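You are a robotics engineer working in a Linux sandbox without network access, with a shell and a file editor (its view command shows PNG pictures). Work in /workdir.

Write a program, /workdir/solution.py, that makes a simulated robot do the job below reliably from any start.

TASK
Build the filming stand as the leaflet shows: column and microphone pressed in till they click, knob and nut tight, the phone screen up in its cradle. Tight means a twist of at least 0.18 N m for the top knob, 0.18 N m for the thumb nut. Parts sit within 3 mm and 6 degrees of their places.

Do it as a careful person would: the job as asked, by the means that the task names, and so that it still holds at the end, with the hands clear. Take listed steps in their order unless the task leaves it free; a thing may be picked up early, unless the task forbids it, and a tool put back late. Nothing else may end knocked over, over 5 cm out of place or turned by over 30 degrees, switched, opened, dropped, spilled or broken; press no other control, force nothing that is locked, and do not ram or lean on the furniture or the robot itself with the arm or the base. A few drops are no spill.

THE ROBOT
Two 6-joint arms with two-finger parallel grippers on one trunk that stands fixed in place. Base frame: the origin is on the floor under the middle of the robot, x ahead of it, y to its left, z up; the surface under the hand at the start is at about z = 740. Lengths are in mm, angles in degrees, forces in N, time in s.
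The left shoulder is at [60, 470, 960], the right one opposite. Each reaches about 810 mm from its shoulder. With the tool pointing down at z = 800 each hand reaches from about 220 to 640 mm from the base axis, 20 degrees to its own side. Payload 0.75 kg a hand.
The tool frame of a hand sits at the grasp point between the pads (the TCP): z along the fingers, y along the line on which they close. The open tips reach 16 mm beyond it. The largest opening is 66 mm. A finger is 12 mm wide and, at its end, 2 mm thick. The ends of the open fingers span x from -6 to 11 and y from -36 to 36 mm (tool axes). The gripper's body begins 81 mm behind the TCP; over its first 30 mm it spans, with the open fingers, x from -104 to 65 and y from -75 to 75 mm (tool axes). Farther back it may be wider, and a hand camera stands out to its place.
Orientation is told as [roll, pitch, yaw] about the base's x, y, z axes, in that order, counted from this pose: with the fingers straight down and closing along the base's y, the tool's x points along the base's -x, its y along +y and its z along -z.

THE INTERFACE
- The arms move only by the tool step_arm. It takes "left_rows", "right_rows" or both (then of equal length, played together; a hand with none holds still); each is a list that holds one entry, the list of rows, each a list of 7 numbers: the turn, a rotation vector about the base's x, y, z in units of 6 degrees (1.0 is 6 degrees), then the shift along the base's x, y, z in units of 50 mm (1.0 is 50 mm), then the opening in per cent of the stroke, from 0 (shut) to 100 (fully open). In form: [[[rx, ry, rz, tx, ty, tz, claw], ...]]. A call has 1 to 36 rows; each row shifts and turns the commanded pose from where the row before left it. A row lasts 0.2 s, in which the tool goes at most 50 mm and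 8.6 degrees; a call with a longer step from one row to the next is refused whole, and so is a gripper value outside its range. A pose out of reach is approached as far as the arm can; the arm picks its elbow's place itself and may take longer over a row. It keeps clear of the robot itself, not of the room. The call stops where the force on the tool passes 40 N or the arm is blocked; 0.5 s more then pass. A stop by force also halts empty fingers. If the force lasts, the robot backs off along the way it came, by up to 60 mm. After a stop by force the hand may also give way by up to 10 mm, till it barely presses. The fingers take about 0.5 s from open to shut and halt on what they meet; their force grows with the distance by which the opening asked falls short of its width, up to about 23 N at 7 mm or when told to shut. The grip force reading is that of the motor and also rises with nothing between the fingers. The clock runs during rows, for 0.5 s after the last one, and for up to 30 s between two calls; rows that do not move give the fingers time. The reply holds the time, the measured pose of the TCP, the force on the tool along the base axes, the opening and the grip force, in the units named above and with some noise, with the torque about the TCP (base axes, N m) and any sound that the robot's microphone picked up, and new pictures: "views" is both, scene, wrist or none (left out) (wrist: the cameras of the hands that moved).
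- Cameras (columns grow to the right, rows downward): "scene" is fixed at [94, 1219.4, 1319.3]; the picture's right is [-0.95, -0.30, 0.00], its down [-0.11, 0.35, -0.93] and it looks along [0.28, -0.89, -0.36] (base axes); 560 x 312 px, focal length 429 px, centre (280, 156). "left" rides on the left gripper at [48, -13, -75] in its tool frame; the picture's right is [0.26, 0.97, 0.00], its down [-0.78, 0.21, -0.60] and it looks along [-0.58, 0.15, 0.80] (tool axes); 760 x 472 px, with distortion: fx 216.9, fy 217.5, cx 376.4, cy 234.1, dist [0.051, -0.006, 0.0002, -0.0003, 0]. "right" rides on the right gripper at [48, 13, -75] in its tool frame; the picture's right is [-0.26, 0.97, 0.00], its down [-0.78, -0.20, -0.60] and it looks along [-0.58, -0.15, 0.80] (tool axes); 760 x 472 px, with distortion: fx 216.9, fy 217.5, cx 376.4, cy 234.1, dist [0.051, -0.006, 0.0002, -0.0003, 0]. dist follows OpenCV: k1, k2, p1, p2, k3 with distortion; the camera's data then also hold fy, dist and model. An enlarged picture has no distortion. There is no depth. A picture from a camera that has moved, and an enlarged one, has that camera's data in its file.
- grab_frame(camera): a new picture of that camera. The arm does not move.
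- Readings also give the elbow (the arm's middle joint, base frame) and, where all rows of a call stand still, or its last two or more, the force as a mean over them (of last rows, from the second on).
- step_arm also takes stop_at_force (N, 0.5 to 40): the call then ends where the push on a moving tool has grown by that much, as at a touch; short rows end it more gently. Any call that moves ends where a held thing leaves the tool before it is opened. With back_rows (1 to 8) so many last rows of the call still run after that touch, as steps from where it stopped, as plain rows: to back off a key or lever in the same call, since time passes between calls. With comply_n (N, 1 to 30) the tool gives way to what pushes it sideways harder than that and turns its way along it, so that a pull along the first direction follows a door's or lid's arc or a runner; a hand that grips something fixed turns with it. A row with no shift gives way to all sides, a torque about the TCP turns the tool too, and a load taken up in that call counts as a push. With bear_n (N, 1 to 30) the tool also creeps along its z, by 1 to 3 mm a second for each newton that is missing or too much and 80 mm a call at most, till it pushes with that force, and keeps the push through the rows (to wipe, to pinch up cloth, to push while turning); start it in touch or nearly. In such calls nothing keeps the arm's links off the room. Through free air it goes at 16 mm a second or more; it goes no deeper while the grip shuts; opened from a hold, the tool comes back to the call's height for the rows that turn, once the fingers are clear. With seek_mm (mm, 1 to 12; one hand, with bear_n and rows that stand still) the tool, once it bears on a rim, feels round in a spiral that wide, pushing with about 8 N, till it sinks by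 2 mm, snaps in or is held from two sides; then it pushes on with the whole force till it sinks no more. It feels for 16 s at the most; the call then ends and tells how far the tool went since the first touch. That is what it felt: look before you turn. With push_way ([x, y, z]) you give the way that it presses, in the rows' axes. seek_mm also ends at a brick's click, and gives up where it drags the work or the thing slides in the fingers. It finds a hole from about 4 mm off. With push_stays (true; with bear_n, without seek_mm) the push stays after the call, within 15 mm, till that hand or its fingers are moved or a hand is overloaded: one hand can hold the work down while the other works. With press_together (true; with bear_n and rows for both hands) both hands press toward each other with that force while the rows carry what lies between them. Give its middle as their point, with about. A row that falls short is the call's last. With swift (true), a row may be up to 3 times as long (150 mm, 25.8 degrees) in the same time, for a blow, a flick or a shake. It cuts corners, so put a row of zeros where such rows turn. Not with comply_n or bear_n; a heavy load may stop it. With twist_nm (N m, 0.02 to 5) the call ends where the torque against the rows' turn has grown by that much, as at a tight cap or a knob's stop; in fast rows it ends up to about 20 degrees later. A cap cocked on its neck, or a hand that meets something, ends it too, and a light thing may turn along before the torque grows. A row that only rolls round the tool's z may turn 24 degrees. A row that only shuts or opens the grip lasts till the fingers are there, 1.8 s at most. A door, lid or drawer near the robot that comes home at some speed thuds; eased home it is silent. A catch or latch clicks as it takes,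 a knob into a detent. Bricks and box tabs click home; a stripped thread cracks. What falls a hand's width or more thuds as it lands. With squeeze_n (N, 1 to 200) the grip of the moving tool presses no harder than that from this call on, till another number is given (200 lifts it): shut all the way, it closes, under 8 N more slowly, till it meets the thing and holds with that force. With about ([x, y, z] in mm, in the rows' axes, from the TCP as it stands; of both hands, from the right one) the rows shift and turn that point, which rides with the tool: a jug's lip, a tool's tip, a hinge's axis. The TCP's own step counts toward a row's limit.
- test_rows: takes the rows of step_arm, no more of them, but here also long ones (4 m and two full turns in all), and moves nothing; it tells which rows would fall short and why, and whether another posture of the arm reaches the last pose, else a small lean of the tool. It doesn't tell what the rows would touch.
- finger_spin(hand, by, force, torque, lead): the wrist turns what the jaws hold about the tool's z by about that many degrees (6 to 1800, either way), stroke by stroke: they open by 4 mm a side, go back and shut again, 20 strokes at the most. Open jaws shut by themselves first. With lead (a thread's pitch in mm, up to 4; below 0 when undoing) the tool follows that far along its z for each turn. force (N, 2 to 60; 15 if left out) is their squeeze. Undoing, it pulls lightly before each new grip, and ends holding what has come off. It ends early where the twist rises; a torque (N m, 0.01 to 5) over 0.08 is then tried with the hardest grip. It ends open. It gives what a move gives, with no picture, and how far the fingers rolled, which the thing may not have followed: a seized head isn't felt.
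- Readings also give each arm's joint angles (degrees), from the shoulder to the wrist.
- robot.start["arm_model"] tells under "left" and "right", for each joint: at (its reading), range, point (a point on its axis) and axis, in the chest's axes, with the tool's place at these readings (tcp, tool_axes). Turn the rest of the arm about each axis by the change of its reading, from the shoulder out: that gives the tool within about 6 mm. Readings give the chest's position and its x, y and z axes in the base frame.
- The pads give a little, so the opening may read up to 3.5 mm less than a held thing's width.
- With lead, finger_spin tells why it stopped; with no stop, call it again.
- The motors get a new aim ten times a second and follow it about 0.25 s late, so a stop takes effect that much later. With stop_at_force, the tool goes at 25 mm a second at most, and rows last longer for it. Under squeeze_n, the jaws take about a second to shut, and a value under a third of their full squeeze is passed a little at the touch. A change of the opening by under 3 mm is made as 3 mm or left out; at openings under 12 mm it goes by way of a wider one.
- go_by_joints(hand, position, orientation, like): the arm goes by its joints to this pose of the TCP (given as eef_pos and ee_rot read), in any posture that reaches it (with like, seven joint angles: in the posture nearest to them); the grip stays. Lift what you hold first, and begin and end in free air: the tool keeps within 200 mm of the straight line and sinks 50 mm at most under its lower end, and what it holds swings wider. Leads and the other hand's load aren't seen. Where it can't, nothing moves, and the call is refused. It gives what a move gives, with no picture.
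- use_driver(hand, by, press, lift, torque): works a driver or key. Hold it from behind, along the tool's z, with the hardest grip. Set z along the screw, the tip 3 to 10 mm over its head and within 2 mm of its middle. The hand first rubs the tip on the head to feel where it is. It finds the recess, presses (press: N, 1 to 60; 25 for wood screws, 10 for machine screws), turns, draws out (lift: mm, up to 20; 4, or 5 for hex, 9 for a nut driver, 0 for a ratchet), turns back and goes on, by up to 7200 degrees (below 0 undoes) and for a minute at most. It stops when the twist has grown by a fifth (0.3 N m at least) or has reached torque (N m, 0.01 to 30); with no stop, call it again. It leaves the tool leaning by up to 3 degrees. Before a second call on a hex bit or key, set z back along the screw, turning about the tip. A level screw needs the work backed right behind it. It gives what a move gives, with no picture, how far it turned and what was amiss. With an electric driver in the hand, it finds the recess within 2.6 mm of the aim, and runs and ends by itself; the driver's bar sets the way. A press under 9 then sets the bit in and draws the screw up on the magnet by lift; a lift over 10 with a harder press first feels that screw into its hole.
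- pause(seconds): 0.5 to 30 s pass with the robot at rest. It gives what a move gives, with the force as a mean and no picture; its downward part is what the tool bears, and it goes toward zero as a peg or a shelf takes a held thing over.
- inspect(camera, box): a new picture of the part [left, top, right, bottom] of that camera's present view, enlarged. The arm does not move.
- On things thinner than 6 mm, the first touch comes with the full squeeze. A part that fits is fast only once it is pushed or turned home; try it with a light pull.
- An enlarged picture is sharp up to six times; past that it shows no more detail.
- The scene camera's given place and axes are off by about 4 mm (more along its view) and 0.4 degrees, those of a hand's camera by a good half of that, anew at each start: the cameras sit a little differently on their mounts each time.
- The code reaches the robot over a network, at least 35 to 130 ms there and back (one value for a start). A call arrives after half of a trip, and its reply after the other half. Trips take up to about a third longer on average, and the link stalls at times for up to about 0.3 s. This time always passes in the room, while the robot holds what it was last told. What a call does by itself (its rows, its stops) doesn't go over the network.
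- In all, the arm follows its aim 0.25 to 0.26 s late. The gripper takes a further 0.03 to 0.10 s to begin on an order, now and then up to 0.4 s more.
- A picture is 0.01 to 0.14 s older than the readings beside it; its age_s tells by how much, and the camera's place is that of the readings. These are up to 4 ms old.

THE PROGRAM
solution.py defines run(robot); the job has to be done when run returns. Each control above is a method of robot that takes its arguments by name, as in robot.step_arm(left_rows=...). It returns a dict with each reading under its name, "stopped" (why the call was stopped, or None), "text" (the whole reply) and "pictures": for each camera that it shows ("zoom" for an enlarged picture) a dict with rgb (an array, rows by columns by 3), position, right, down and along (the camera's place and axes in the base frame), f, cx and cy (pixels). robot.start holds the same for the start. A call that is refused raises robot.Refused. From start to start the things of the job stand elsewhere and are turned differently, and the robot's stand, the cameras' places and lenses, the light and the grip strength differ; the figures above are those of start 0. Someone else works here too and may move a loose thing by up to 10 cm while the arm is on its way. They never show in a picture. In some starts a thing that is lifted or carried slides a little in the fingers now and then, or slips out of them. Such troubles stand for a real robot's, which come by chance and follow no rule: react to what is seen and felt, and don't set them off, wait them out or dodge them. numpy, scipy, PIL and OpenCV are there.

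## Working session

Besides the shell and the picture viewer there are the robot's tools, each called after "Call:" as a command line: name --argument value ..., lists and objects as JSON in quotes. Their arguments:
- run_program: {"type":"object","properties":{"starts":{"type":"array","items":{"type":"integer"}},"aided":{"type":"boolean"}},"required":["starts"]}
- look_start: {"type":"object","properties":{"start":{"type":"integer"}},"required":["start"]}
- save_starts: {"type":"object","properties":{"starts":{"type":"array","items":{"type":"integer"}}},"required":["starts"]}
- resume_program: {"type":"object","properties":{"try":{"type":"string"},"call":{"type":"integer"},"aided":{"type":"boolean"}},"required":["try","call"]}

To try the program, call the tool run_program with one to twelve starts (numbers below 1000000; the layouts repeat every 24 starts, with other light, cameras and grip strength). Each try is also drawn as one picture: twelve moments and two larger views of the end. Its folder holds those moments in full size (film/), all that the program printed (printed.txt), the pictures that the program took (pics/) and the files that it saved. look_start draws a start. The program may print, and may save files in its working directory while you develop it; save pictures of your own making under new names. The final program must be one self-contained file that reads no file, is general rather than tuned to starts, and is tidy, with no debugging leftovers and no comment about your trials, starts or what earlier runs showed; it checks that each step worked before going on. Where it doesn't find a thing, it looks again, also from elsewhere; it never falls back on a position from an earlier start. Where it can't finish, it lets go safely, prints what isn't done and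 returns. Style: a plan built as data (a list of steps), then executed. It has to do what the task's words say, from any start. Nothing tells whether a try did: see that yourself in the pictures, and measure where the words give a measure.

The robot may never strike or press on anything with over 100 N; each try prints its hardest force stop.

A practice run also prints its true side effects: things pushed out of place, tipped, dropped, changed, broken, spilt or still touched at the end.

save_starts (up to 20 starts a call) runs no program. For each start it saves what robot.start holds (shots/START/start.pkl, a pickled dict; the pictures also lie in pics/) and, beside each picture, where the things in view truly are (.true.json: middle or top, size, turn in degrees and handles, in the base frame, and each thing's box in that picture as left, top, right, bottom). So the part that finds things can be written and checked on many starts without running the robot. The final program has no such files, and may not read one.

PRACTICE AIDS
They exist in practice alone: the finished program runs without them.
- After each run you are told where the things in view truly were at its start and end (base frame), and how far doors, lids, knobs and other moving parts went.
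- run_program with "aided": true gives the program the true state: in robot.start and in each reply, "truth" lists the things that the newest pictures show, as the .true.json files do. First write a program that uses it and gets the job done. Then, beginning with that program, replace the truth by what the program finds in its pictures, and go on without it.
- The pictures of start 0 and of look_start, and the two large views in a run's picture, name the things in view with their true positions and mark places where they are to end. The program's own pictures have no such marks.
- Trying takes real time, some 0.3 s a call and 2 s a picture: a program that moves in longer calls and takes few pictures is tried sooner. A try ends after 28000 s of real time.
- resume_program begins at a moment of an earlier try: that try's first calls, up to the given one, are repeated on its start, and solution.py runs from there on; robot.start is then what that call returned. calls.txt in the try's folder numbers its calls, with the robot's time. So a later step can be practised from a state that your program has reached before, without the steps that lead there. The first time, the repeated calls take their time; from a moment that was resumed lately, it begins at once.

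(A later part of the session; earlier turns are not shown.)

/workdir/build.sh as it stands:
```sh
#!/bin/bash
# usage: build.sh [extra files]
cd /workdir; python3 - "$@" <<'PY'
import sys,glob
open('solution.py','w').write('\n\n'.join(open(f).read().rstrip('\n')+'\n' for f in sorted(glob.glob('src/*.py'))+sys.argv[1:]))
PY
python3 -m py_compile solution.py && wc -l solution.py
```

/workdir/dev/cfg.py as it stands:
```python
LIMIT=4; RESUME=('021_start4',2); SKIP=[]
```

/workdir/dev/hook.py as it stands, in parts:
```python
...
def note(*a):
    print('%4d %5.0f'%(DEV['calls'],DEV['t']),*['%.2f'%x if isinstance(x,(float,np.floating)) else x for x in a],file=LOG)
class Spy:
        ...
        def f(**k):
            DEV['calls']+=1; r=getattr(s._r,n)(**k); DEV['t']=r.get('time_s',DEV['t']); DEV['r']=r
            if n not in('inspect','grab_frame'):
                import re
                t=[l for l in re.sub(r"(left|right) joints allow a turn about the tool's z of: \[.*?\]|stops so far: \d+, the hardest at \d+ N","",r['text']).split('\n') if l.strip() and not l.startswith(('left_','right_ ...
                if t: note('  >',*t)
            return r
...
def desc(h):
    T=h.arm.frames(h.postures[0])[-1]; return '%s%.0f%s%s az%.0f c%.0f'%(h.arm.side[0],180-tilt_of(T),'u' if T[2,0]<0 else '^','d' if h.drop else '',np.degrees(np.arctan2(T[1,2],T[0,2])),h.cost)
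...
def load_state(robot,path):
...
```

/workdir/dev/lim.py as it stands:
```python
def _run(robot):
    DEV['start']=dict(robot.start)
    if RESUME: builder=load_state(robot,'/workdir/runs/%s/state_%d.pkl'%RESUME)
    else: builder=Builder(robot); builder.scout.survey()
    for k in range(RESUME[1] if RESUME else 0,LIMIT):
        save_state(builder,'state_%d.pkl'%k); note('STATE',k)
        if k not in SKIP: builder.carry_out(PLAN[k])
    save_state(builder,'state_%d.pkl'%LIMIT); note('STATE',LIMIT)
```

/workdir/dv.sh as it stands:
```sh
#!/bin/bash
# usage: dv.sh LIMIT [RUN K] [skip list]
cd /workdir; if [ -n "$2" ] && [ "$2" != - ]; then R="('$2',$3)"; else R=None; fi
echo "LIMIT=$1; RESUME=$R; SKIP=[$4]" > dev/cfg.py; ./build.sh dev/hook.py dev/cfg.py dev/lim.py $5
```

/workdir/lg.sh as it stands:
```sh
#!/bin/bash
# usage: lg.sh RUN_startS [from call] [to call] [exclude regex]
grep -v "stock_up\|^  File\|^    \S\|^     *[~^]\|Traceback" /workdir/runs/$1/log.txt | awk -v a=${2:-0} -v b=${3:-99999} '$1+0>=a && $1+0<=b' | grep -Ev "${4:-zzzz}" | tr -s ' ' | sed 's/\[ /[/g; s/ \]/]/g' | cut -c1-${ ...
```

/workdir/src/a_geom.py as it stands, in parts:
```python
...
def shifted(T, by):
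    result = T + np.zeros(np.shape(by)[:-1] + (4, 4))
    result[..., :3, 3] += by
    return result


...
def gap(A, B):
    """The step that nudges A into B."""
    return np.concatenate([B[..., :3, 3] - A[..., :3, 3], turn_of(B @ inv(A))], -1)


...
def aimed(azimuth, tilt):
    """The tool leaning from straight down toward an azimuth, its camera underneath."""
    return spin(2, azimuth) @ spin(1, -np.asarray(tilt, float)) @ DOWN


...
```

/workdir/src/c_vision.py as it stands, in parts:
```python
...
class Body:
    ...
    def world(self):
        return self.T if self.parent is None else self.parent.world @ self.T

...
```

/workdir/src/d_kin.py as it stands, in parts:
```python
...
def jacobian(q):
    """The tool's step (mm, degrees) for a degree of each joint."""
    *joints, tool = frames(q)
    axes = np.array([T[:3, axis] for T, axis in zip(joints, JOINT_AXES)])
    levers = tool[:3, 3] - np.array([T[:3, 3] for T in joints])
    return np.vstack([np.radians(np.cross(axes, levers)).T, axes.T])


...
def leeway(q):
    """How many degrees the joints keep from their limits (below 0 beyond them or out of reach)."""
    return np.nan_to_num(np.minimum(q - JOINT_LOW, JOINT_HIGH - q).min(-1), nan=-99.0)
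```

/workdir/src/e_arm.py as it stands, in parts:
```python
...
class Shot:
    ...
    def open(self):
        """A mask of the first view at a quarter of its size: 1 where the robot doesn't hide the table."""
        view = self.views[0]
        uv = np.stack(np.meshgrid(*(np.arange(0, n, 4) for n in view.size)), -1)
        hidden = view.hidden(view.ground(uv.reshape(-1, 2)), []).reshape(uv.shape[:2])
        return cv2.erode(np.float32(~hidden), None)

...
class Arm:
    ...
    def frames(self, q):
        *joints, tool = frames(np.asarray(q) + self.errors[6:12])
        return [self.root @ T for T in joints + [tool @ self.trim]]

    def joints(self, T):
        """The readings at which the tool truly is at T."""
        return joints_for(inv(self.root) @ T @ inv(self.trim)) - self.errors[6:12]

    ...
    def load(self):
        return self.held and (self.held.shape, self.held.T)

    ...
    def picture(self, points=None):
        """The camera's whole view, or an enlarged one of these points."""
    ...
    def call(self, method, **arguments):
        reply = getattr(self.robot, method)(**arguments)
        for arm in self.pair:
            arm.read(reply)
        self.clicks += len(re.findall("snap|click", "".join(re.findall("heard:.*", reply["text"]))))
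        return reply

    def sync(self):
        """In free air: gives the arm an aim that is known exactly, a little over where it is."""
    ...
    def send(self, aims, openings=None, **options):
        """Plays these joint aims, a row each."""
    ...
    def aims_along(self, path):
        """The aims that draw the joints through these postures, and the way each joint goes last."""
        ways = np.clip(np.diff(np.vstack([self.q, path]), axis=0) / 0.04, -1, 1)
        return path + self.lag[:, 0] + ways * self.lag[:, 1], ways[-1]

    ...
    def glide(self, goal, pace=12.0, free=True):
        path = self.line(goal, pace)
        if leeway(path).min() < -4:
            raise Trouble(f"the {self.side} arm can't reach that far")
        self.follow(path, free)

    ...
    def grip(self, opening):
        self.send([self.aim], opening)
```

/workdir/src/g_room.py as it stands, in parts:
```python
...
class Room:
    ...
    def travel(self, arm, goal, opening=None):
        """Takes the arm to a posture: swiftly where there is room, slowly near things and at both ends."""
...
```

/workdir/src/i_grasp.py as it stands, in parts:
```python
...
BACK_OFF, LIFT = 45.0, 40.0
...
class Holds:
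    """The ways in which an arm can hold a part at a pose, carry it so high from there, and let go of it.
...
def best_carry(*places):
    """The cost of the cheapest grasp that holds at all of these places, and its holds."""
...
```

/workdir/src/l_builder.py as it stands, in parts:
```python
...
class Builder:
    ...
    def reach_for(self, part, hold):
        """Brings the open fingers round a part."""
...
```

```bash
cd /workdir && ./lg.sh 022_start4
```

```text
 83 0 STATE 2
 83 0 choose ===== microphone [-181. -389. -3.] r18u az-86 c1 | r65^ az90 c13 [0. 0. 56.] True
 85 166 fit001 look_at microp 0.94/184 | microp[0.4 0.5 2.9 0.5 0. 0.5]
 89 171 try [1.39 -0.63 -0.14] [-0.35 -0.01 -0. -0.04 -0.25 3.37] [1. -1. -1. 1. 1. -1.] [35. 17. 140. -26. 36. 143.]
 90 173 try [0.25 -0.78 -0.46] [-0.11 0.13 -0.02 -0.09 0.03 3.48] [1. -1. -1. 1. 1. -1.] [35. 17. 140. -26. 36. 143.]
 91 174 grip 0 21.60
 93 176 fit002 look_at_load microp 0.98/120 | microp[-0.4 2.3 -0.8 -0.7 0.1 -1.4]
 96 182 fit003 study microp 0.92/184 base 0.89/793 column 0.91/241 | hand[-0. 0.1 -1.1 -0.3 0. 0.] hand[0.2 -0. -0.8 -0.1 -0. -0.] microp[-1.9 -0.9 1.3 0.2 -0.7 0.4] column[-0.6 0.5 -3.7 0.3
 99 184 fit004 study microp 0.93/252 base 0.89/813 column 0.86/241 | hand[-0. -0.1 -0.1 0.3 0. -0.] microp[0.1 -0.3 0.1 0.3 0.3 0.7] column[0.3 -0. -0.5 0. 0.1 -0.]
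 101 188 try [-6.3 0.56 2.04] [-0.07 0.19 0.05 0.09 2.03 -0.08] [1. -1. 1. -1. 1. 1.] [20. 48. 82. 81. 62. 63.]
 102 190 try [-5.77 0.16 2.52] [-0.1 0.08 0.05 -0.03 1.93 -0.01] [1. -1. 1. -1. 1. 1.] [20. 48. 82. 81. 62. 63.]
 103 191 try [-6.78 0.76 3.76] [-0.02 -0.13 0.34 0.2 1.94 -0.19] [1. -1. 1. -1. 1. 1.] [20. 48. 82. 81. 62. 63.]
 104 193 dipped [-6.13 2.4 15.25 1.02 7.31 1.64] 13.80
 105 195 drawn [-3.78 3.32 16.21 1.11 7.58 1.45]
 106 198 enter 0 [1. 0. 0.] sank -0.92 [-4.82 4.65 14.72 2.09 1.11 0.76]
 109 199 fit005 study microp 0.95/262 base 0.89/805 column 0.85/251 | microp[-0.3 -0.2 -0.7 0.1 -0.9 0.2] column[0.1 0. 0.4 0. -0.2 -0.]
 111 203 try [-5.87 2.54 3.5] [0.15 0.02 -0.21 -0.12 1.76 0.23] [1. -1. 1. -1. 1. 1.] [22. 47. 82. 77. 58. 65.]
 112 204 try [-4.03 1.76 4.26] [-0.05 0.14 -0.39 0.18 1.91 0.16] [1. -1. 1. -1. 1. 1.] [22. 47. 82. 77. 58. 65.]
 113 206 try [-4.86 1.24 4.] [-0.04 0.03 -0.31 -0.2 1.93 0.35] [1. -1. 1. -1. 1. 1.] [22. 47. 82. 77. 58. 65.]
 114 208 dipped [-10.17 0.92 14.74 -3.93 6.45 1.7] 13.80
 115 210 drawn [-5.95 3.09 14.5 -4.17 6.16 1.58]
 116 212 enter 1 [0.71 0.71 0.] sank -1.01 [-5.61 5.42 14.81 1.67 0.17 1.54]
 119 213 fit006 study microp 0.93/259 base 0.88/806 column 0.85/257 | hand[0. -0.4 0.2 -0. 0. 0.]
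 120 215 try [-5.7 -0.28 4.35] [-0.18 -0.22 0.27 -0.17 1.94 -0.12] [1. -1. 1. -1. 1. 1.] [21. 46. 87. 86. 59. 52.]
 121 217 try [-5.2 1.04 2.89] [-0.08 0.17 -0. 0.16 1.95 -0.14] [1. -1. 1. -1. 1. 1.] [21. 46. 87. 86. 59. 52.]
 122 219 try [-5.53 1.43 3.14] [0. 0.07 -0.1 -0.23 1.85 -0.1] [1. -1. 1. -1. 1. 1.] [21. 46. 87. 86. 59. 52.]
 123 221 enter 2 None sank -1.09 [-5.79 3.78 14.89 1.75 0.57 1.31]
 126 222 fit007 study microp 0.95/263 base 0.88/789 column 0.81/238 | 
 128 225 try [-5.09 1.23 4.64] [-0.06 -0.22 0.17 0.3 1.74 -0.25] [1. -1. 1. -1. 1. 1.] [23. 44. 86. 77. 54. 60.]
 129 227 try [-3.63 1.22 3.71] [-0.05 -0.09 -0.03 0.2 1.42 0.03] [1. -1. 1. -1. 1. 1.] [23. 44. 86. 77. 54. 60.]
 130 228 try [-1.16 0.51 1.65] [-0.03 -0.07 0.15 0.47 0.45 -0.47] [1. -1. 1. -1. 1. 1.] [23. 44. 86. 77. 54. 60.]
 131 230 dipped [0.62 -1.01 11.61 -6.91 0.02 0.32] 13.80
 132 232 drawn [0.97 -0.28 11.62 -6.89 0.52 -0.27]
 133 234 enter 3 [0. 1. 0.] sank 4.07 [0.22 -0.23 9.73 0.57 0.04 0.54]
 134 235 slide 6.00 3.73 [0.53 -0.7 2.69 0.39 0. 0.05]
 136 237 grip 42.60 42.10
 139 239 fit008 study base 0.91/877 column 0.81/210 microp 0.91/262 | base[0.3 0.2 0. -0. 0. -0.1] hand[-0.1 -0.3 -0.9 0.2 -0.2 -0.] hand[-0.2 0.2 -1. -0.2 -0.3 0.1] microp[0.2 -0.5 1.5 -0.2
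 139 239 seated [0.23 -0.53 1.49 -0.19 -0.34 0.]
 139 239 STATE 3
 139 239 press hold r60u az70 c0 [5.64 -2.05 85.]
 142 245 fit009 study base 0.91/145 column 0.87/368 microp 0.94/156 | hand[0.1 -0.2 -1.4 0.2 -0.2 0.] microp[-0.1 0.6 -0.5 0.1 0.7 -0.] column[0.2 0.3 -0.3 -0. 0.1 0.6]
 146 251 try [1.42 3.48 7.47] [0. 0.19 1.8 10.1 2.51 -8.32] [-1. -1. 1. -1. 1. 1.] [27. 35. 99. 98. 36. -125.]
 147 253 try [0.06 4.19 9.68] [0.01 -0.09 1.76 9.26 2.74 -7.65] [-1. -1. 1. -1. 1. 1.] [27. 35. 99. 98. 36. -125.]
 148 254 grip 0 0.00
 150 257 press 4 [2.98 -1. -0.97] [3.48 -1.2 -1.68] [0.7 1. 0.5] 0.00
 150 257 d [-0.07 -3.61 -2.59 -6.97 -3.83 5.99] tq [0.24 -0.39 -0.49 0.06 0.15 -0.02] q [27.42 37.92 103.12 124.83 46.88 -147.08]
 151 259 press 7 [1.03 -2.54 -8.77] [2.45 -0.67 -1.8] [0.6 0.9 0.1] 0.00
 151 259 d [-0.15 -3.49 -2.71 -6.97 -3.7 6.02] tq [0.29 -0.21 -0.37 -0.01 0.16 -0.04] q [27.49 38.27 103.46 124.7 46.22 -147.27]
 152 260 press 10 [-0.04 -4.25 -25.49] [1.51 -0.04 -2.11] [-0.2 -1.6 2.1] 0.00
 152 260 d [-0.22 -3.82 -2.58 -7.21 -3.76 6.12] tq [-0.59 -1.15 -0.48 0.15 0.3 -0.03] q [27.55 40.03 103.43 125.61 46.11 -148.61]
 153 262 > heard: snap
 153 262 press 13 [4.63 -2.23 -26.05] [2.88 -0.9 -2.18] [-10.4 -9.6 19.6] 0.00
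 153 262 d [-0.08 -2.37 -1.7 -6.89 -4.95 4.87] tq [-0.55 -9.46 -2.16 0.37 2.98 0.08] q [27.4 41.32 102.37 126.9 47.63 -149.89]
 155 264 grip 20 20.00
 156 266 STATE 4
 156 266 real 281.19
```

```bash
cd /workdir && python3 -c "
import pickle,numpy as np
np.set_printoptions(precision=2,suppress=True,linewidth=200)
for r,ks in(('021_start4',(0,1,2,3)),('022_start4',(3,4)),('019_start0',(3,7)),('021_start9',(1,2))):
  for k in ks:
    d=pickle.load(open(f'runs/{r}/state_{k}.pkl','rb')); print(r,k,d['arms'][0]['lag'].T.ravel())
"
cat > dev/x6.py <<'EOF'
_follow=Arm.follow
def follow(s,path,free=True):
    q0=s.q.copy(); way=s.aims_along(path)[1]; want=s.lag[:,0]+way*s.lag[:,1]; t=DEV['t']
    _follow(s,path,free); note('F',s.side[0],len(path),'%.1fs'%(DEV['t']-t),'err',(want-(s.aim-s.q)).round(1),'q',s.q.round(),'minpitch %.0f'%np.array(path)[:,4].min())
Arm.follow=follow
EOF
./dv.sh 4 021_start4 2 "" dev/x6.py
```

```text
021_start4 0 [ 0.07 -0.43 -0.4  -0.01 -0.18  0.31  0.05  0.4   0.52  0.12  0.19  0.22]
021_start4 1 [ 0.06 -1.68 -1.4   0.1   0.08  0.49  0.11  1.05  0.36  0.27  0.24  0.19]
021_start4 2 [-0.11 -1.89 -1.49 -0.14  0.5   0.28  0.11  0.71  0.27  0.05  0.13  0.05]
021_start4 3 [-0.21 -2.32 -1.64 -0.    0.62  1.15  0.13  1.01  0.38  0.24  0.65  0.34]
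022_start4 3 [-0.21 -2.23 -2.05  0.26  0.99  0.58  0.07  0.99  0.17  0.15  0.61  0.11]
022_start4 4 [-0.29 -3.94 -2.22  0.26  0.99  0.58  0.3   1.    0.13  0.15  0.61  0.11]
019_start0 3 [ 0.12 -0.98 -0.94  0.27  0.08  0.23  0.05  1.02  0.64  0.28  0.18  0.09]
019_start0 7 [ 0.02 -1.84 -1.19 -0.14 -0.    0.67  0.14  1.22  0.23  0.17  0.18  0.28]
021_start9 1 [ 0.29 -2.85 -1.02 -0.37  0.43  2.12  0.11  0.94  0.36  0.18  0.32  0.34]
021_start9 2 [ 0.62 -2.62 -1.2   1.39  2.1   2.12  0.16  0.6   0.42  0.27  0.41  0.34]
2115 solution.py
```

Call:
resume_program --try "021_start4" --call 83

```text
start 4: the program ran to its end; ended at 310 s after 104 calls; force stops 0; side effects: rig mic is still touched; picture: runs/023_start4/film.png
truly, at the start (base frame, mm): short spacer middle [334.0, 139.0, 773.0], turned 156.0 degrees; long spacer middle [443.0, 343.0, 783.0], turned -41.0 degrees; lamp yoke middle [585.0, 303.0, 754.0], turned 57.0 degrees; spot lamp middle [584.0, -289.0, 769.0], turned 24.0 degrees; spot lamp middle [534.0, -433.0, 769.0], turned 117.0 degrees; camera boom middle [453.0, 205.0, 774.0], turned 0.0 degrees; thick washer middle [514.0, -342.0, 750.0], turned -3.0 degrees; counterweight middle [518.0, -203.0, 752.0], turned 8.0 degrees; counterweight middle [512.0, -290.0, 752.0], turned -93.0 degrees; phone cradle middle [331.0, 285.0, 753.0], turned 104.0 degrees; phone middle [375.0, -245.0, 762.0], turned -90.0 degrees; square column middle [598.0, -371.0, 758.0], turned -36.0 degrees; top knob middle [452.0, -377.0, 758.0], turned -141.0 degrees; thumb nut middle [448.0, -208.0, 754.0], turned -92.0 degrees; microphone middle [281.0, -398.0, 750.0], turned 18.0 degrees; stand base middle [450.0, -45.0, 767.0], turned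 -90.0 degrees
truly, at the end (base frame, mm): short spacer middle [334.0, 139.0, 773.0], turned 156.0 degrees; long spacer middle [443.0, 343.0, 783.0], turned -41.0 degrees; lamp yoke middle [585.0, 303.0, 754.0], turned 57.0 degrees; spot lamp middle [584.0, -289.0, 769.0], turned 24.0 degrees; camera boom middle [453.0, 205.0, 774.0], turned 0.0 degrees; counterweight middle [518.0, -203.0, 752.0], turned 8.0 degrees; counterweight middle [512.0, -290.0, 752.0], turned -93.0 degrees; phone cradle middle [331.0, 285.0, 753.0], turned 104.0 degrees; phone middle [375.0, -245.0, 762.0], turned -90.0 degrees; square column middle [505.0, -45.0, 869.0], turned -90.0 degrees; top knob middle [452.0, -377.0, 758.0], turned -141.0 degrees; thumb nut middle [448.0, -208.0, 754.0], turned -92.0 degrees; microphone middle [499.0, -105.0, 813.0], turned 65.0 degrees; stand base middle [450.0, -45.0, 767.0], turned -90.0 degrees; blue parts board middle [465.0, -45.0, 759.0], turned -90.0 degrees; stand leaflet middle [772.0, -62.0, 873.0], turned -91.0 degrees
fit
    return self.fit_in(step, last)
           ~~~~~~~~~~~^^^^^^^^^^^^
  File "solution.py", line 1915, in fit_in
    fitting.enter()
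    ~~~~~~~~~~~~~^^
  File "solution.py", line 1796, in enter
    raise Trouble(f"the {step.part} doesn't go in")
<run_path>.Trouble: the microphone doesn't go in
```

```bash
cd /workdir && ./lg.sh 023_start4 0 106 "try|fit0"
```

```text
 83 0 STATE 2
 83 0 choose ===== microphone [-181. -389. -3.] r18u az-86 c1 | r65^ az90 c13 [0. 0. 56.] True
 84 166 F r 17 165.8s err [0.3 0.9 -0.5 -1. -1.1 2.8] q [36. 10. 138. -23. 44. 142.] minpitch 45
 86 167 F r 2 1.4s err [0.2 0.3 -0.2 -0.7 -0.8 3.4] q [36. 13. 139. -24. 40. 143.] minpitch 41
 87 169 F r 3 1.4s err [0.4 0.5 -0.3 -0.7 -0.2 4.2] q [35. 16. 139. -26. 38. 146.] minpitch 38
 88 170 F r 2 1.2s err [0.1 0.1 -0.1 -0.7 -0.1 4.4] q [35. 17. 140. -27. 36. 147.] minpitch 36
 89 171 F r 4 1.6s err [-0.2 -0.1 -0. -0.2 -0.3 3.7] q [34. 17. 140. -26. 36. 147.] minpitch 36
 90 173 F r 4 1.6s err [-0.2 0. 0. -0.3 -0.1 3.7] q [35. 17. 140. -26. 36. 147.] minpitch 36
 91 174 grip 0 21.30
 92 176 F r 6 2.0s err [0. 0.1 0.4 -0.1 -0.6 3.7] q [35. 9. 140. -22. 43. 145.] minpitch 37
 94 183 F r 18 6.1s err [-0.2 -1.4 -0.2 1.1 1.9 0.] q [21. 43. 87. 84. 61. 56.] minpitch 44
 97 185 F r 7 2.7s err [-0.1 0. 0.5 0.6 2.1 -0.3] q [21. 46. 87. 85. 61. 54.] minpitch 59
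 100 187 F r 4 2.0s err [-0.2 -0.1 0.4 0.4 2.1 -0.2] q [20. 48. 82. 81. 64. 65.] minpitch 62
 101 189 F r 4 1.6s err [0.1 0.2 -0.2 -0.2 1.9 0.1] q [20. 49. 82. 80. 64. 64.] minpitch 62
 102 190 F r 4 1.6s err [-0.2 0. -0.1 0.1 1.9 -0.1] q [20. 49. 82. 81. 64. 64.] minpitch 62
 103 192 F r 4 1.6s err [-0.1 -0.2 0.5 0. 1.8 -0.4] q [20. 48. 82. 81. 64. 63.] minpitch 62
 104 194 F r 5 1.8s err [-0.1 0.1 -0.4 0.1 2. 0.1] q [20. 49. 81. 81. 64. 63.] minpitch 62
 104 194 dipped [-5.82 2.46 15.53 1.15 7.62 1.4] 13.80
 105 196 F r 5 1.8s err [0.1 -0. -0.1 -0.1 1.8 -0.3] q [20. 50. 80. 80. 64. 64.] minpitch 62
 105 196 drawn [-3.35 2.78 14.84 0.88 7.31 1.69]
 106 198 F r 8 2.4s err [-0.2 -0. -0.2 0.8 2.2 0.4] q [21. 47. 86. 86. 61. 53.] minpitch 59
 106 198 enter 0 [1. 0. 0.] sank -0.63 [-3.84 3.62 14.43 1.98 1.1 0.69]
<run_path>.Trouble: the microphone doesn't go in
```

```bash
cd /workdir && cat > dev/x5.py <<'EOF'
def _run(robot):
    b=load_state(robot,'/workdir/runs/019_start0/state_0.pkl'); arm=b.room.arms[0]
    goal=shifted(aimed(75,55),(0,-150,200)); q=arm.joints(goal); b.room.travel(arm,q); arm.sync()
    _f=Arm.follow; Arm.follow=lambda s,p,free=True:_f(s,p,False)
    def probe(tag):
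        E=[]
        for _ in range(2):
            arm.follow(q+np.outer((1,1,.6,.3,.1,0),[1,-1,-1,1,1,1])); E.append(arm.q-q)
        e=np.mean(E,0); note(tag,e,gap(goal,arm.frames(q+e)[-1]))
    probe('start'); probe('again')
    for k in range(3):
        b.room.travel(arm,np.array([35,0,120,-26,50,140.])); b.room.travel(arm,q); probe('loop')
    arm.sync(); probe('sync')
    for k in range(2):
        for _ in range(3): arm.grip(0); arm.grip(50)
        probe('grips')
    arm.sync(); probe('sync')
    for k in range(2):
        for _ in range(3): arm.glide(shifted(goal,40*Z),5); arm.glide(goal,4)
        probe('glides')
    arm.sync(); probe('sync')
    for k in range(2):
        for _ in range(3): arm.picture(); arm.send([arm.aim])
        probe('pictures')
    for d in (0.004,0.0004):
        arm.follow(q+np.outer((2,2,1,0),[-1,0,0,0,0,0])); a=arm.hand.T
        for _ in range(2): arm.call('step_arm',right_rows=[[[0,0,0,-d,d,0,75]]*36])
        note('tiny',d,gap(a,arm.hand.T)); arm.sync()
EOF
./build.sh dev/hook.py dev/x5.py
```

```text
2125 solution.py
```

Call:
resume_program --try "019_start0" --call 34

```text
start 0: the program ran to its end; ended at 252 s after 83 calls; force stops 0; side effects: none; picture: runs/024_start0/film.png
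truly, at the start (base frame, mm): short spacer middle [423.0, 122.0, 773.0], turned -163.0 degrees; long spacer middle [383.0, 22.0, 783.0], turned -8.0 degrees; lamp yoke middle [625.0, 328.0, 754.0], turned 90.0 degrees; spot lamp middle [634.0, -249.0, 769.0], turned -109.0 degrees; spot lamp middle [630.0, -358.0, 769.0], turned -91.0 degrees; camera boom middle [503.0, 255.0, 774.0], turned 0.0 degrees; thick washer middle [544.0, -369.0, 750.0], turned 93.0 degrees; counterweight middle [503.0, -154.0, 752.0], turned 10.0 degrees; counterweight middle [551.0, -256.0, 752.0], turned -65.0 degrees; phone cradle middle [381.0, 343.0, 753.0], turned 91.0 degrees; phone middle [425.0, -195.0, 762.0], turned -90.0 degrees; square column middle [567.0, -157.0, 759.0], turned -122.0 degrees; top knob middle [488.0, -359.0, 758.0], turned -180.0 degrees; thumb nut middle [395.0, -282.0, 754.0], turned 101.0 degrees; microphone middle [498.0, -300.0, 756.0], turned -12.0 degrees; stand base middle [500.0, 5.0, 767.0], turned -90.0 degrees
truly, at the end (base frame, mm): short spacer middle [423.0, 122.0, 773.0], turned -163.0 degrees; long spacer middle [383.0, 22.0, 783.0], turned -8.0 degrees; lamp yoke middle [625.0, 328.0, 754.0], turned 90.0 degrees; spot lamp middle [634.0, -249.0, 769.0], turned -109.0 degrees; spot lamp middle [630.0, -358.0, 769.0], turned -91.0 degrees; camera boom middle [503.0, 255.0, 774.0], turned 0.0 degrees; thick washer middle [544.0, -369.0, 750.0], turned 93.0 degrees; counterweight middle [503.0, -154.0, 752.0], turned 10.0 degrees; counterweight middle [551.0, -256.0, 752.0], turned -65.0 degrees; phone cradle middle [381.0, 343.0, 753.0], turned 91.0 degrees; phone middle [425.0, -195.0, 762.0], turned -90.0 degrees; square column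 middle [567.0, -157.0, 759.0], turned -122.0 degrees; top knob middle [488.0, -359.0, 758.0], turned -180.0 degrees; thumb nut middle [395.0, -282.0, 754.0], turned 101.0 degrees; microphone middle [498.0, -300.0, 756.0], turned -12.0 degrees; stand base middle [500.0, 5.0, 767.0], turned -90.0 degrees
```

```bash
cd /workdir && ./lg.sh 024_start0
```

```text
 38 67 start [0.18 0.22 -0.19 -0.05 -0.01 -0.21] [-0.31 1.64 -1. -0.1 -0.16 0.32]
 40 71 again [0.15 0.19 0.08 0.08 -0.17 -0.53] [-0.69 0.97 -2.24 -0.2 -0.23 0.29]
 44 90 loop [0.31 0.13 0.03 0.2 -0.07 -0.42] [-1.57 2.53 -1.02 -0.01 -0.16 0.4]
 48 109 loop [0.34 0.09 0.01 0.01 -0.08 -0.22] [-1.75 2.56 -0.92 -0.1 -0.12 0.39]
 52 128 loop [0.19 0.16 0.19 0.3 -0.13 -0.6] [-1.26 1.36 -2.19 -0.05 -0.12 0.28]
 55 134 sync [0.18 0.22 0.01 0.16 -0.03 -0.46] [-0.93 1.58 -1.87 -0.06 -0.11 0.34]
 56 135 grip 0 0.00
 57 136 grip 50 50.30
 58 137 grip 0 0.00
 59 138 grip 50 50.30
 60 139 grip 0 0.00
 61 140 grip 50 49.80
 63 144 grips [0.23 0.31 -0.01 0.19 -0.2 -0.48] [-0.57 1.8 -2.59 -0.12 -0.14 0.25]
 64 146 grip 0 0.00
 65 147 grip 50 50.30
 66 148 grip 0 0.00
 67 149 grip 50 50.30
 68 150 grip 0 0.00
 69 151 grip 50 50.30
 71 155 grips [0.24 0.17 -0.15 -0.18 -0.02 -0.08] [-0.87 1.91 -1.01 -0.18 -0.12 0.36]
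 74 160 sync [0.1 0.28 -0.09 0.1 0.04 -0.43] [-0.34 1.08 -1.86 -0.07 -0.11 0.33]
 82 179 glides [0.19 0.19 0.16 0.18 -0.11 -0.46] [-1.32 1.28 -2.54 -0.12 -0.04 0.27]
 90 198 glides [0.18 0.11 0.5 0.7 -0.11 -0.94] [-2.35 1.29 -2.85 0.1 -0. 0.29]
 93 203 sync [0.04 0.24 -0.17 0.09 0.13 -0.42] [0.06 0.87 -0.99 -0. -0.17 0.34]
 101 209 pictures [0.19 0.21 -0.03 0.21 -0.01 -0.5] [-0.87 1.77 -1.46 -0.01 -0.15 0.37]
 109 216 pictures [0.21 0.07 0.01 0.14 -0.04 -0.38] [-1.04 1.78 -0.51 -0.02 -0.2 0.33]
 112 233 tiny 0.00 [-13.18 15.25 -6.54 -0.27 0.74 0.16]
 116 251 tiny 0.00 [0.61 0.58 -0.09 0.08 0. 0.01]
 117 252 real 86.87
```

```bash
cd /workdir && cat > dev/x6.py <<'EOF'
_send=Arm.send
def send(s,aims,*a,**k):
    import sys
    _send(s,aims,*a,**k); J=jacobian(s.q); tq=np.degrees(J[:3].T@s.force)/1000+J[3:].T@DEV['r'][s.side+'_moment']
    D=s.aim-s.q+tq/s.STIFFNESS; f=sys._getframe(1); names=[]
    while f and len(names)<3: names.append(f.f_code.co_name); f=f.f_back
    A=np.array(aims)
    if s.side=='right': note('F',names[-1][:6],len(aims),D.round(1),(J@D).round(1),s.q.round().astype(int),'%.0f'%leeway(A).min(), ('%.0f %.0f'%(A[:,4].min(),A[:,4].max())) if len(aims)>9 else '')
Arm.send=send
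EOF
./dv.sh 2 021_start4 0 "" dev/x6.py
```

```text
2119 solution.py
```

Call:
resume_program --try "021_start4" --call 34

```text
start 4: the program ran to its end; ended at 122 s after 43 calls; force stops 0; side effects: none; picture: runs/025_start4/film.png
truly, at the start (base frame, mm): short spacer middle [334.0, 139.0, 773.0], turned 156.0 degrees; long spacer middle [443.0, 343.0, 783.0], turned -41.0 degrees; lamp yoke middle [585.0, 303.0, 754.0], turned 57.0 degrees; spot lamp middle [584.0, -289.0, 769.0], turned 24.0 degrees; spot lamp middle [534.0, -433.0, 769.0], turned 117.0 degrees; camera boom middle [453.0, 205.0, 774.0], turned 0.0 degrees; thick washer middle [514.0, -342.0, 750.0], turned -3.0 degrees; counterweight middle [518.0, -203.0, 752.0], turned 8.0 degrees; counterweight middle [512.0, -290.0, 752.0], turned -93.0 degrees; phone cradle middle [331.0, 285.0, 753.0], turned 104.0 degrees; phone middle [375.0, -245.0, 762.0], turned -90.0 degrees; square column middle [598.0, -371.0, 758.0], turned -36.0 degrees; top knob middle [452.0, -377.0, 758.0], turned -141.0 degrees; thumb nut middle [448.0, -208.0, 754.0], turned -92.0 degrees; microphone middle [281.0, -398.0, 750.0], turned 18.0 degrees; stand base middle [450.0, -45.0, 767.0], turned -90.0 degrees
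truly, at the end (base frame, mm): short spacer middle [334.0, 139.0, 773.0], turned 156.0 degrees; long spacer middle [443.0, 343.0, 783.0], turned -41.0 degrees; lamp yoke middle [585.0, 303.0, 754.0], turned 57.0 degrees; spot lamp middle [534.0, -433.0, 769.0], turned 118.0 degrees; camera boom middle [453.0, 205.0, 774.0], turned 0.0 degrees; thick washer middle [513.0, -343.0, 750.0], turned -1.0 degrees; counterweight middle [518.0, -203.0, 752.0], turned 8.0 degrees; counterweight middle [512.0, -290.0, 752.0], turned -93.0 degrees; phone cradle middle [331.0, 285.0, 753.0], turned 104.0 degrees; phone middle [375.0, -245.0, 762.0], turned -90.0 degrees; square column middle [505.0, -45.0, 869.0], turned -91.0 degrees; top knob middle [452.0, -377.0, 758.0], turned -141.0 degrees; thumb nut middle [448.0, -208.0, 754.0], turned -92.0 degrees; microphone middle [281.0, -398.0, 750.0], turned 18.0 degrees; stand base middle [450.0, -45.0, 767.0], turned -90.0 degrees; blue parts board middle [465.0, -45.0, 759.0], turned -90.0 degrees
```

```bash
cd /workdir && ./lg.sh 025_start4 0 200 " try|fit0|dipped|drawn| d \["
```

```text
 34 0 STATE 0
 34 0 choose ===== column [222. -389. 8.] r28u az-35 c0 | r60^ az90 c4 [0. 0. 95.] True
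 35 63 F approa 17 [-0.2 -0.4 -0.4 -0.4 0.4 0.7] [3.6 -2.7 6.9 -0. -0.9 -0.8] [18 40 84 -32 44 75] 19 44 89
 37 64 F reach_ 3 [0.1 -0.5 -0.2 -0.3 -0.3 0.6] [3.2 1.7 5.7 0.4 -1. -0.1] [17 42 84 -34 40 77] 24 
 38 66 F reach_ 4 [-0.2 -0.2 -1.1 0.1 1. 0.7] [4.8 -1.5 6.8 0.2 -0.7 -1.3] [17 44 84 -35 39 77] 23 
 39 67 F reach_ 3 [-0.6 -0.1 -0.4 -0.6 0.9 0.5] [2.3 -7.9 3.7 -0.6 -0.2 -1.1] [17 45 83 -35 39 78] 21 
 40 68 F reach_ 5 [-0.3 -0.3 -0.5 -0.4 0.7 1.] [3.1 -3.4 5.4 -0.1 -0.6 -1.2] [17 45 83 -35 39 78] 21 
 41 70 F pick 1 [0.1 -0.2 -0.4 -0.1 0.5 0.7] [1.8 0.3 4. 0.1 -0.4 -0.7] [17 45 83 -35 39 78] 21 
 41 70 grip 0 19.50
 42 72 F pick 7 [0. -1.9 -0.6 0.1 0.1 -0.2] [8.6 3. 21.4 0.7 -2.3 0.2] [17 42 83 -32 43 74] 23 
 44 77 F approa 17 [0.9 0. -1.3 -0. 0.7 0.] [-4.4 10.2 7.8 0.7 -0.7 1.5] [28 40 79 73 52 74] 26 44 57
 48 86 F fit_in 4 [0.4 -0. -0.5 0.4 0.4 -0.1] [-2.3 5.1 4.4 0.7 -0.2 0.6] [29 41 79 73 51 73] 25 
 51 88 F enter 5 [1.2 0.1 -1.5 -0.2 1.6 0.9] [-8.8 12.1 8.2 0.6 0.3 2.] [29 45 70 62 55 89] 21 
 52 90 F lean_i 5 [0.1 -0.2 -0.7 0.5 -0. -0.1] [2. 3.5 7.4 0.8 -0.6 -0.1] [29 45 70 63 54 88] 21 
 53 91 F lean_i 4 [-0.2 -0. -0.9 0.4 -0.1 0.3] [5.3 1. 7. 0.8 -0.5 -0.6] [29 45 71 64 54 87] 21 
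 54 93 F lean_i 4 [0.9 0.1 -1.7 -0.8 2.4 1.] [-9.5 9.8 7.8 0.4 0.5 2.6] [29 46 69 63 54 89] 20 
 55 95 F lean_i 10 [-1.1 -1.7 -0.4 0.9 -1.7 -0.4] [18. -6.3 20.7 1.2 -2.6 -2.8] [29 43 78 75 51 71] 22 51 53
 55 95 enter 0 [0.71 0.71 0.] sank 4.10 [1.2 2.29 23.5 0.03 -0.68 0.45]
 56 97 F slide 3 [-0.1 -0.4 -0.7 0.6 -0. 0.3] [4.7 1.7 9.4 1. -0.4 -0.6] [29 43 79 75 51 70] 23 
 56 97 slide 6.00 17.50 [0.49 1.07 17.26 0.01 -0.56 0.41]
 57 98 F slide 4 [0.1 -0.5 -0.5 0.5 0. 0.2] [2.4 2.8 8.5 0.8 -0.4 -0.3] [29 45 79 76 51 68] 21 
 57 98 slide 12.00 5.26 [0.3 0.23 3.18 -0.1 -0.23 0.31]
 58 99 F fit 1 [0.4 -1.2 -1.3 0.2 0.4 0.2] [3.5 7.3 20.9 1.5 -1.8 0.5] [29 45 79 76 50 68] 22 
 59 100 F let_go 1 [0.2 -1.3 -1.4 0.4 0.4 0.1] [5.3 6.6 23.1 1.7 -2. 0.3] [29 45 79 76 50 69] 22 
 59 100 grip 40.10 40.30
 60 102 F let_go 7 [-0.7 -2.4 -1.2 -0.2 -0.8 0.4] [14.9 -2.6 29.9 1.2 -3.4 -1.4] [26 40 82 74 53 72] 24 
 62 102 seated [0.4 -0.28 1.66 -0.01 -0.2 -0.61]
 62 102 STATE 1
 62 102 press hold r50^ az89 c4 [0. 0. 46.]
 63 105 F approa 9 [1. -0.5 -2.4 -0.5 1.6 0.3] [-1.2 14.1 18.8 1.3 -1.5 2.3] [28 44 79 63 49 79] 23 
 66 106 F reach_ 3 [0.7 -0.9 -1.8 -0.5 1.4 -0.2] [-0.3 11. 19. 1.2 -1.9 2.2] [30 47 76 63 48 79] 20 
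 67 108 F reach_ 4 [0.7 -0.7 -1.9 -0.5 1.5 -0.2] [-0.4 11.6 18.7 1.3 -1.8 2.3] [30 48 75 64 47 78] 18 
 68 109 F reach_ 4 [0.4 -0.7 -2.2 -0.3 1.5 -0.2] [3.1 10.1 19.8 1.5 -1.9 1.8] [30 49 75 64 46 78] 17 
 69 110 F press 1 [1.1 -0.7 -1.8 -0.7 2. -0.2] [-5.2 14.1 18. 1.2 -1.4 3.1] [30 50 74 64 46 78] 17 
 69 110 grip 0 19.20
 70 111 F press 2 [-0.3 -1.6 -1.6 -0.3 -0.1 0.3] [13. 3.1 24.7 1.4 -2.7 -0.4] [30 50 74 64 46 78] 18 
 71 113 F _run 5 [0.2 -1.2 -1.4 -0.3 1.1 0.3] [3.6 6.8 20.5 1.4 -1.4 1.] [30 50 75 65 46 78] 16 
 71 113 press 4 [0.02 -0.39 -0.29] [0.1 0.29 -0.26] [-2.4 -1.7 9.2] 19.20
 72 114 F _run 5 [-0.3 -1.6 -1.6 0.1 0.7 -0.3] [10.3 4.8 26.3 1.9 -2.4 0.4] [30 50 74 65 46 78] 16 
 72 114 press 7 [0.42 -0.09 -0.49] [0.11 0.28 -0.27] [0.8 -0.4 14.4] 19.20
 73 116 F _run 5 [0.1 -1.3 -1.9 -0.1 1.1 0.2] [7.1 7.4 24. 1.7 -1.9 0.8] [30 50 75 65 46 78] 16 
 73 116 press 10 [0.38 -0.29 -0.48] [0.13 0.27 -0.58] [0.4 0.5 16.] 19.20
 74 118 > heard: snap
 74 118 F _run 5 [0.4 -1.1 -1.7 -0.2 1.3 0.3] [2.4 9.7 21.6 1.5 -1.5 1.3] [30 50 75 65 46 78] 15 
 74 118 press 13 [-0.05 -0.1 -1.49] [0.03 -0.06 -0.25] [-1. 0.5 17.2] 19.20
 75 119 F _run 3 [-0.3 -1.6 -1.3 -0.4 0.6 0.1] [9.3 2.8 23.4 1.3 -2.2 0.3] [31 50 75 65 46 78] 16 
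 76 120 F press 1 [0.6 -1.8 -1.4 -0.2 0.8 -0.1] [2.7 11.1 26.4 1.6 -2.4 1.5] [31 50 74 65 46 78] 18 
 76 120 grip 40.10 40.30
 77 122 F press 7 [-0.4 -2.7 -0.7 -0.2 -0.9 0.1] [13.2 0.3 30.5 1.3 -3.5 -1.] [29 44 77 62 49 81] 20 
 77 122 STATE 2
 77 122 real 122.49
```

```bash
cd /workdir && cat > dev/x5.py <<'EOF'
def _run(robot):
    b=load_state(robot,'/workdir/runs/019_start0/state_0.pkl'); arm=b.room.arms[0]
    part=[p for p in b.room.things if p.name=='knob'][0]
    _,(h,)=best_carry(Holds(b.room,arm,part,part.world,LIFT)); note(desc(h))
    b.reach_for(part,h); goal=part.world@h.grasp; top=shifted(goal,45*Z); q=arm.joints(top); arm.glide(top); arm.sync()
    _f=Arm.follow; Arm.follow=lambda s,p,free=True:_f(s,p,False); Arm.grip=lambda s,o:s.send([s.aim],o)
    def probe(tag):
        arm.glide(top); arm.follow(q+np.outer((1,1,.6,.3,.1,0),[1,-1,-1,1,1,1])); note(tag,gap(top,arm.hand.T)); arm.sync()
    def relax(): arm.send([arm.q+arm.lag[:,0]])
    def relax_bug():
        arm.aim=arm.q+arm.lag[:,0]; arm.send([arm.aim])
    probe('start')
    relax(); probe('relax in air')
    arm.glide(goal,6); arm.grip(0); arm.grip(55); probe('grip release')
    arm.glide(goal,6); arm.grip(0); arm.glide(shifted(goal,15*Z)); arm.glide(shifted(goal,-5*Z),5); arm.grip(55); probe('overtravel release')
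    arm.glide(goal,6); arm.grip(0); arm.glide(shifted(goal,15*Z)); arm.glide(shifted(goal,-5*Z),5); relax(); arm.grip(55); probe('overtravel relax release')
    relax_bug(); probe('relax as coded')
EOF
./build.sh dev/hook.py dev/x5.py; grep -n "arm.aim = " src/*.py
```

```text
2114 solution.py
src/l_builder.py:72:        arm.aim = arm.q + arm.lag[:, 0]
```

```bash
cd /workdir && ls && wc -l src/*.py dev/*.py && cat build.sh dv.sh lg.sh
```

```text
__pycache__
build.sh
dev
dv.sh
lg.sh
old
pics
runs
shots
solution.py
src
start0
   291 src/a_geom.py
   168 src/b_parts.py
   203 src/c_vision.py
    51 src/d_kin.py
   260 src/e_arm.py
    78 src/f_mat.py
   143 src/g_room.py
   169 src/h_search.py
   213 src/i_grasp.py
   102 src/j_scout.py
   113 src/k_fitting.py
   145 src/l_builder.py
    56 src/m_plan.py
    10 dev/a3.py
    30 dev/ba1.py
    67 dev/ba2.py
    33 dev/c2.py
    16 dev/cal1.py
     1 dev/cfg.py
    25 dev/common.py
    15 dev/e1.py
    21 dev/e2.py
    20 dev/e3.py
     9 dev/err1.py
    34 dev/err2.py
    13 dev/f1.py
     9 dev/fs.py
    23 dev/g1.py
     9 dev/g2.py
    11 dev/g3.py
    77 dev/hook.py
     8 dev/hook_rec.py
    14 dev/kp.py
    20 dev/leaf.py
    11 dev/lf.py
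    56 dev/lib0.py
    86 dev/lib1.py
     8 dev/lim.py
    14 dev/m1.py
    16 dev/o2.py
    27 dev/ortho.py
    27 dev/p1.py
    14 dev/plat.py
    20 dev/prep.py
    68 dev/pshapes.py
    23 dev/s1.py
    14 dev/sheet.py
     8 dev/snaps.py
    15 dev/tab.py
    41 dev/x1.py
    32 dev/x2.py
    16 dev/x3.py
    19 dev/x4.py
    17 dev/x5.py
     9 dev/x6.py
  2998 total
#!/bin/bash
# usage: build.sh [extra files]
cd /workdir; python3 - "$@" <<'PY'
import sys,glob
open('solution.py','w').write('\n\n'.join(open(f).read().rstrip('\n')+'\n' for f in sorted(glob.glob('src/*.py'))+sys.argv[1:]))
PY
python3 -m py_compile solution.py && wc -l solution.py
#!/bin/bash
# usage: dv.sh LIMIT [RUN K] [skip list]
cd /workdir; if [ -n "$2" ] && [ "$2" != - ]; then R="('$2',$3)"; else R=None; fi
echo "LIMIT=$1; RESUME=$R; SKIP=[$4]" > dev/cfg.py; ./build.sh dev/hook.py dev/cfg.py dev/lim.py $5
#!/bin/bash
# usage: lg.sh RUN_startS [from call] [to call] [exclude regex]
grep -v "stock_up\|^  File\|^    \S\|^     *[~^]\|Traceback" /workdir/runs/$1/log.txt | awk -v a=${2:-0} -v b=${3:-99999} '$1+0>=a && $1+0<=b' | grep -Ev "${4:-zzzz}" | tr -s ' ' | sed 's/\[ /[/g; s/ \]/]/g' | cut -c1-${W:-190}
```

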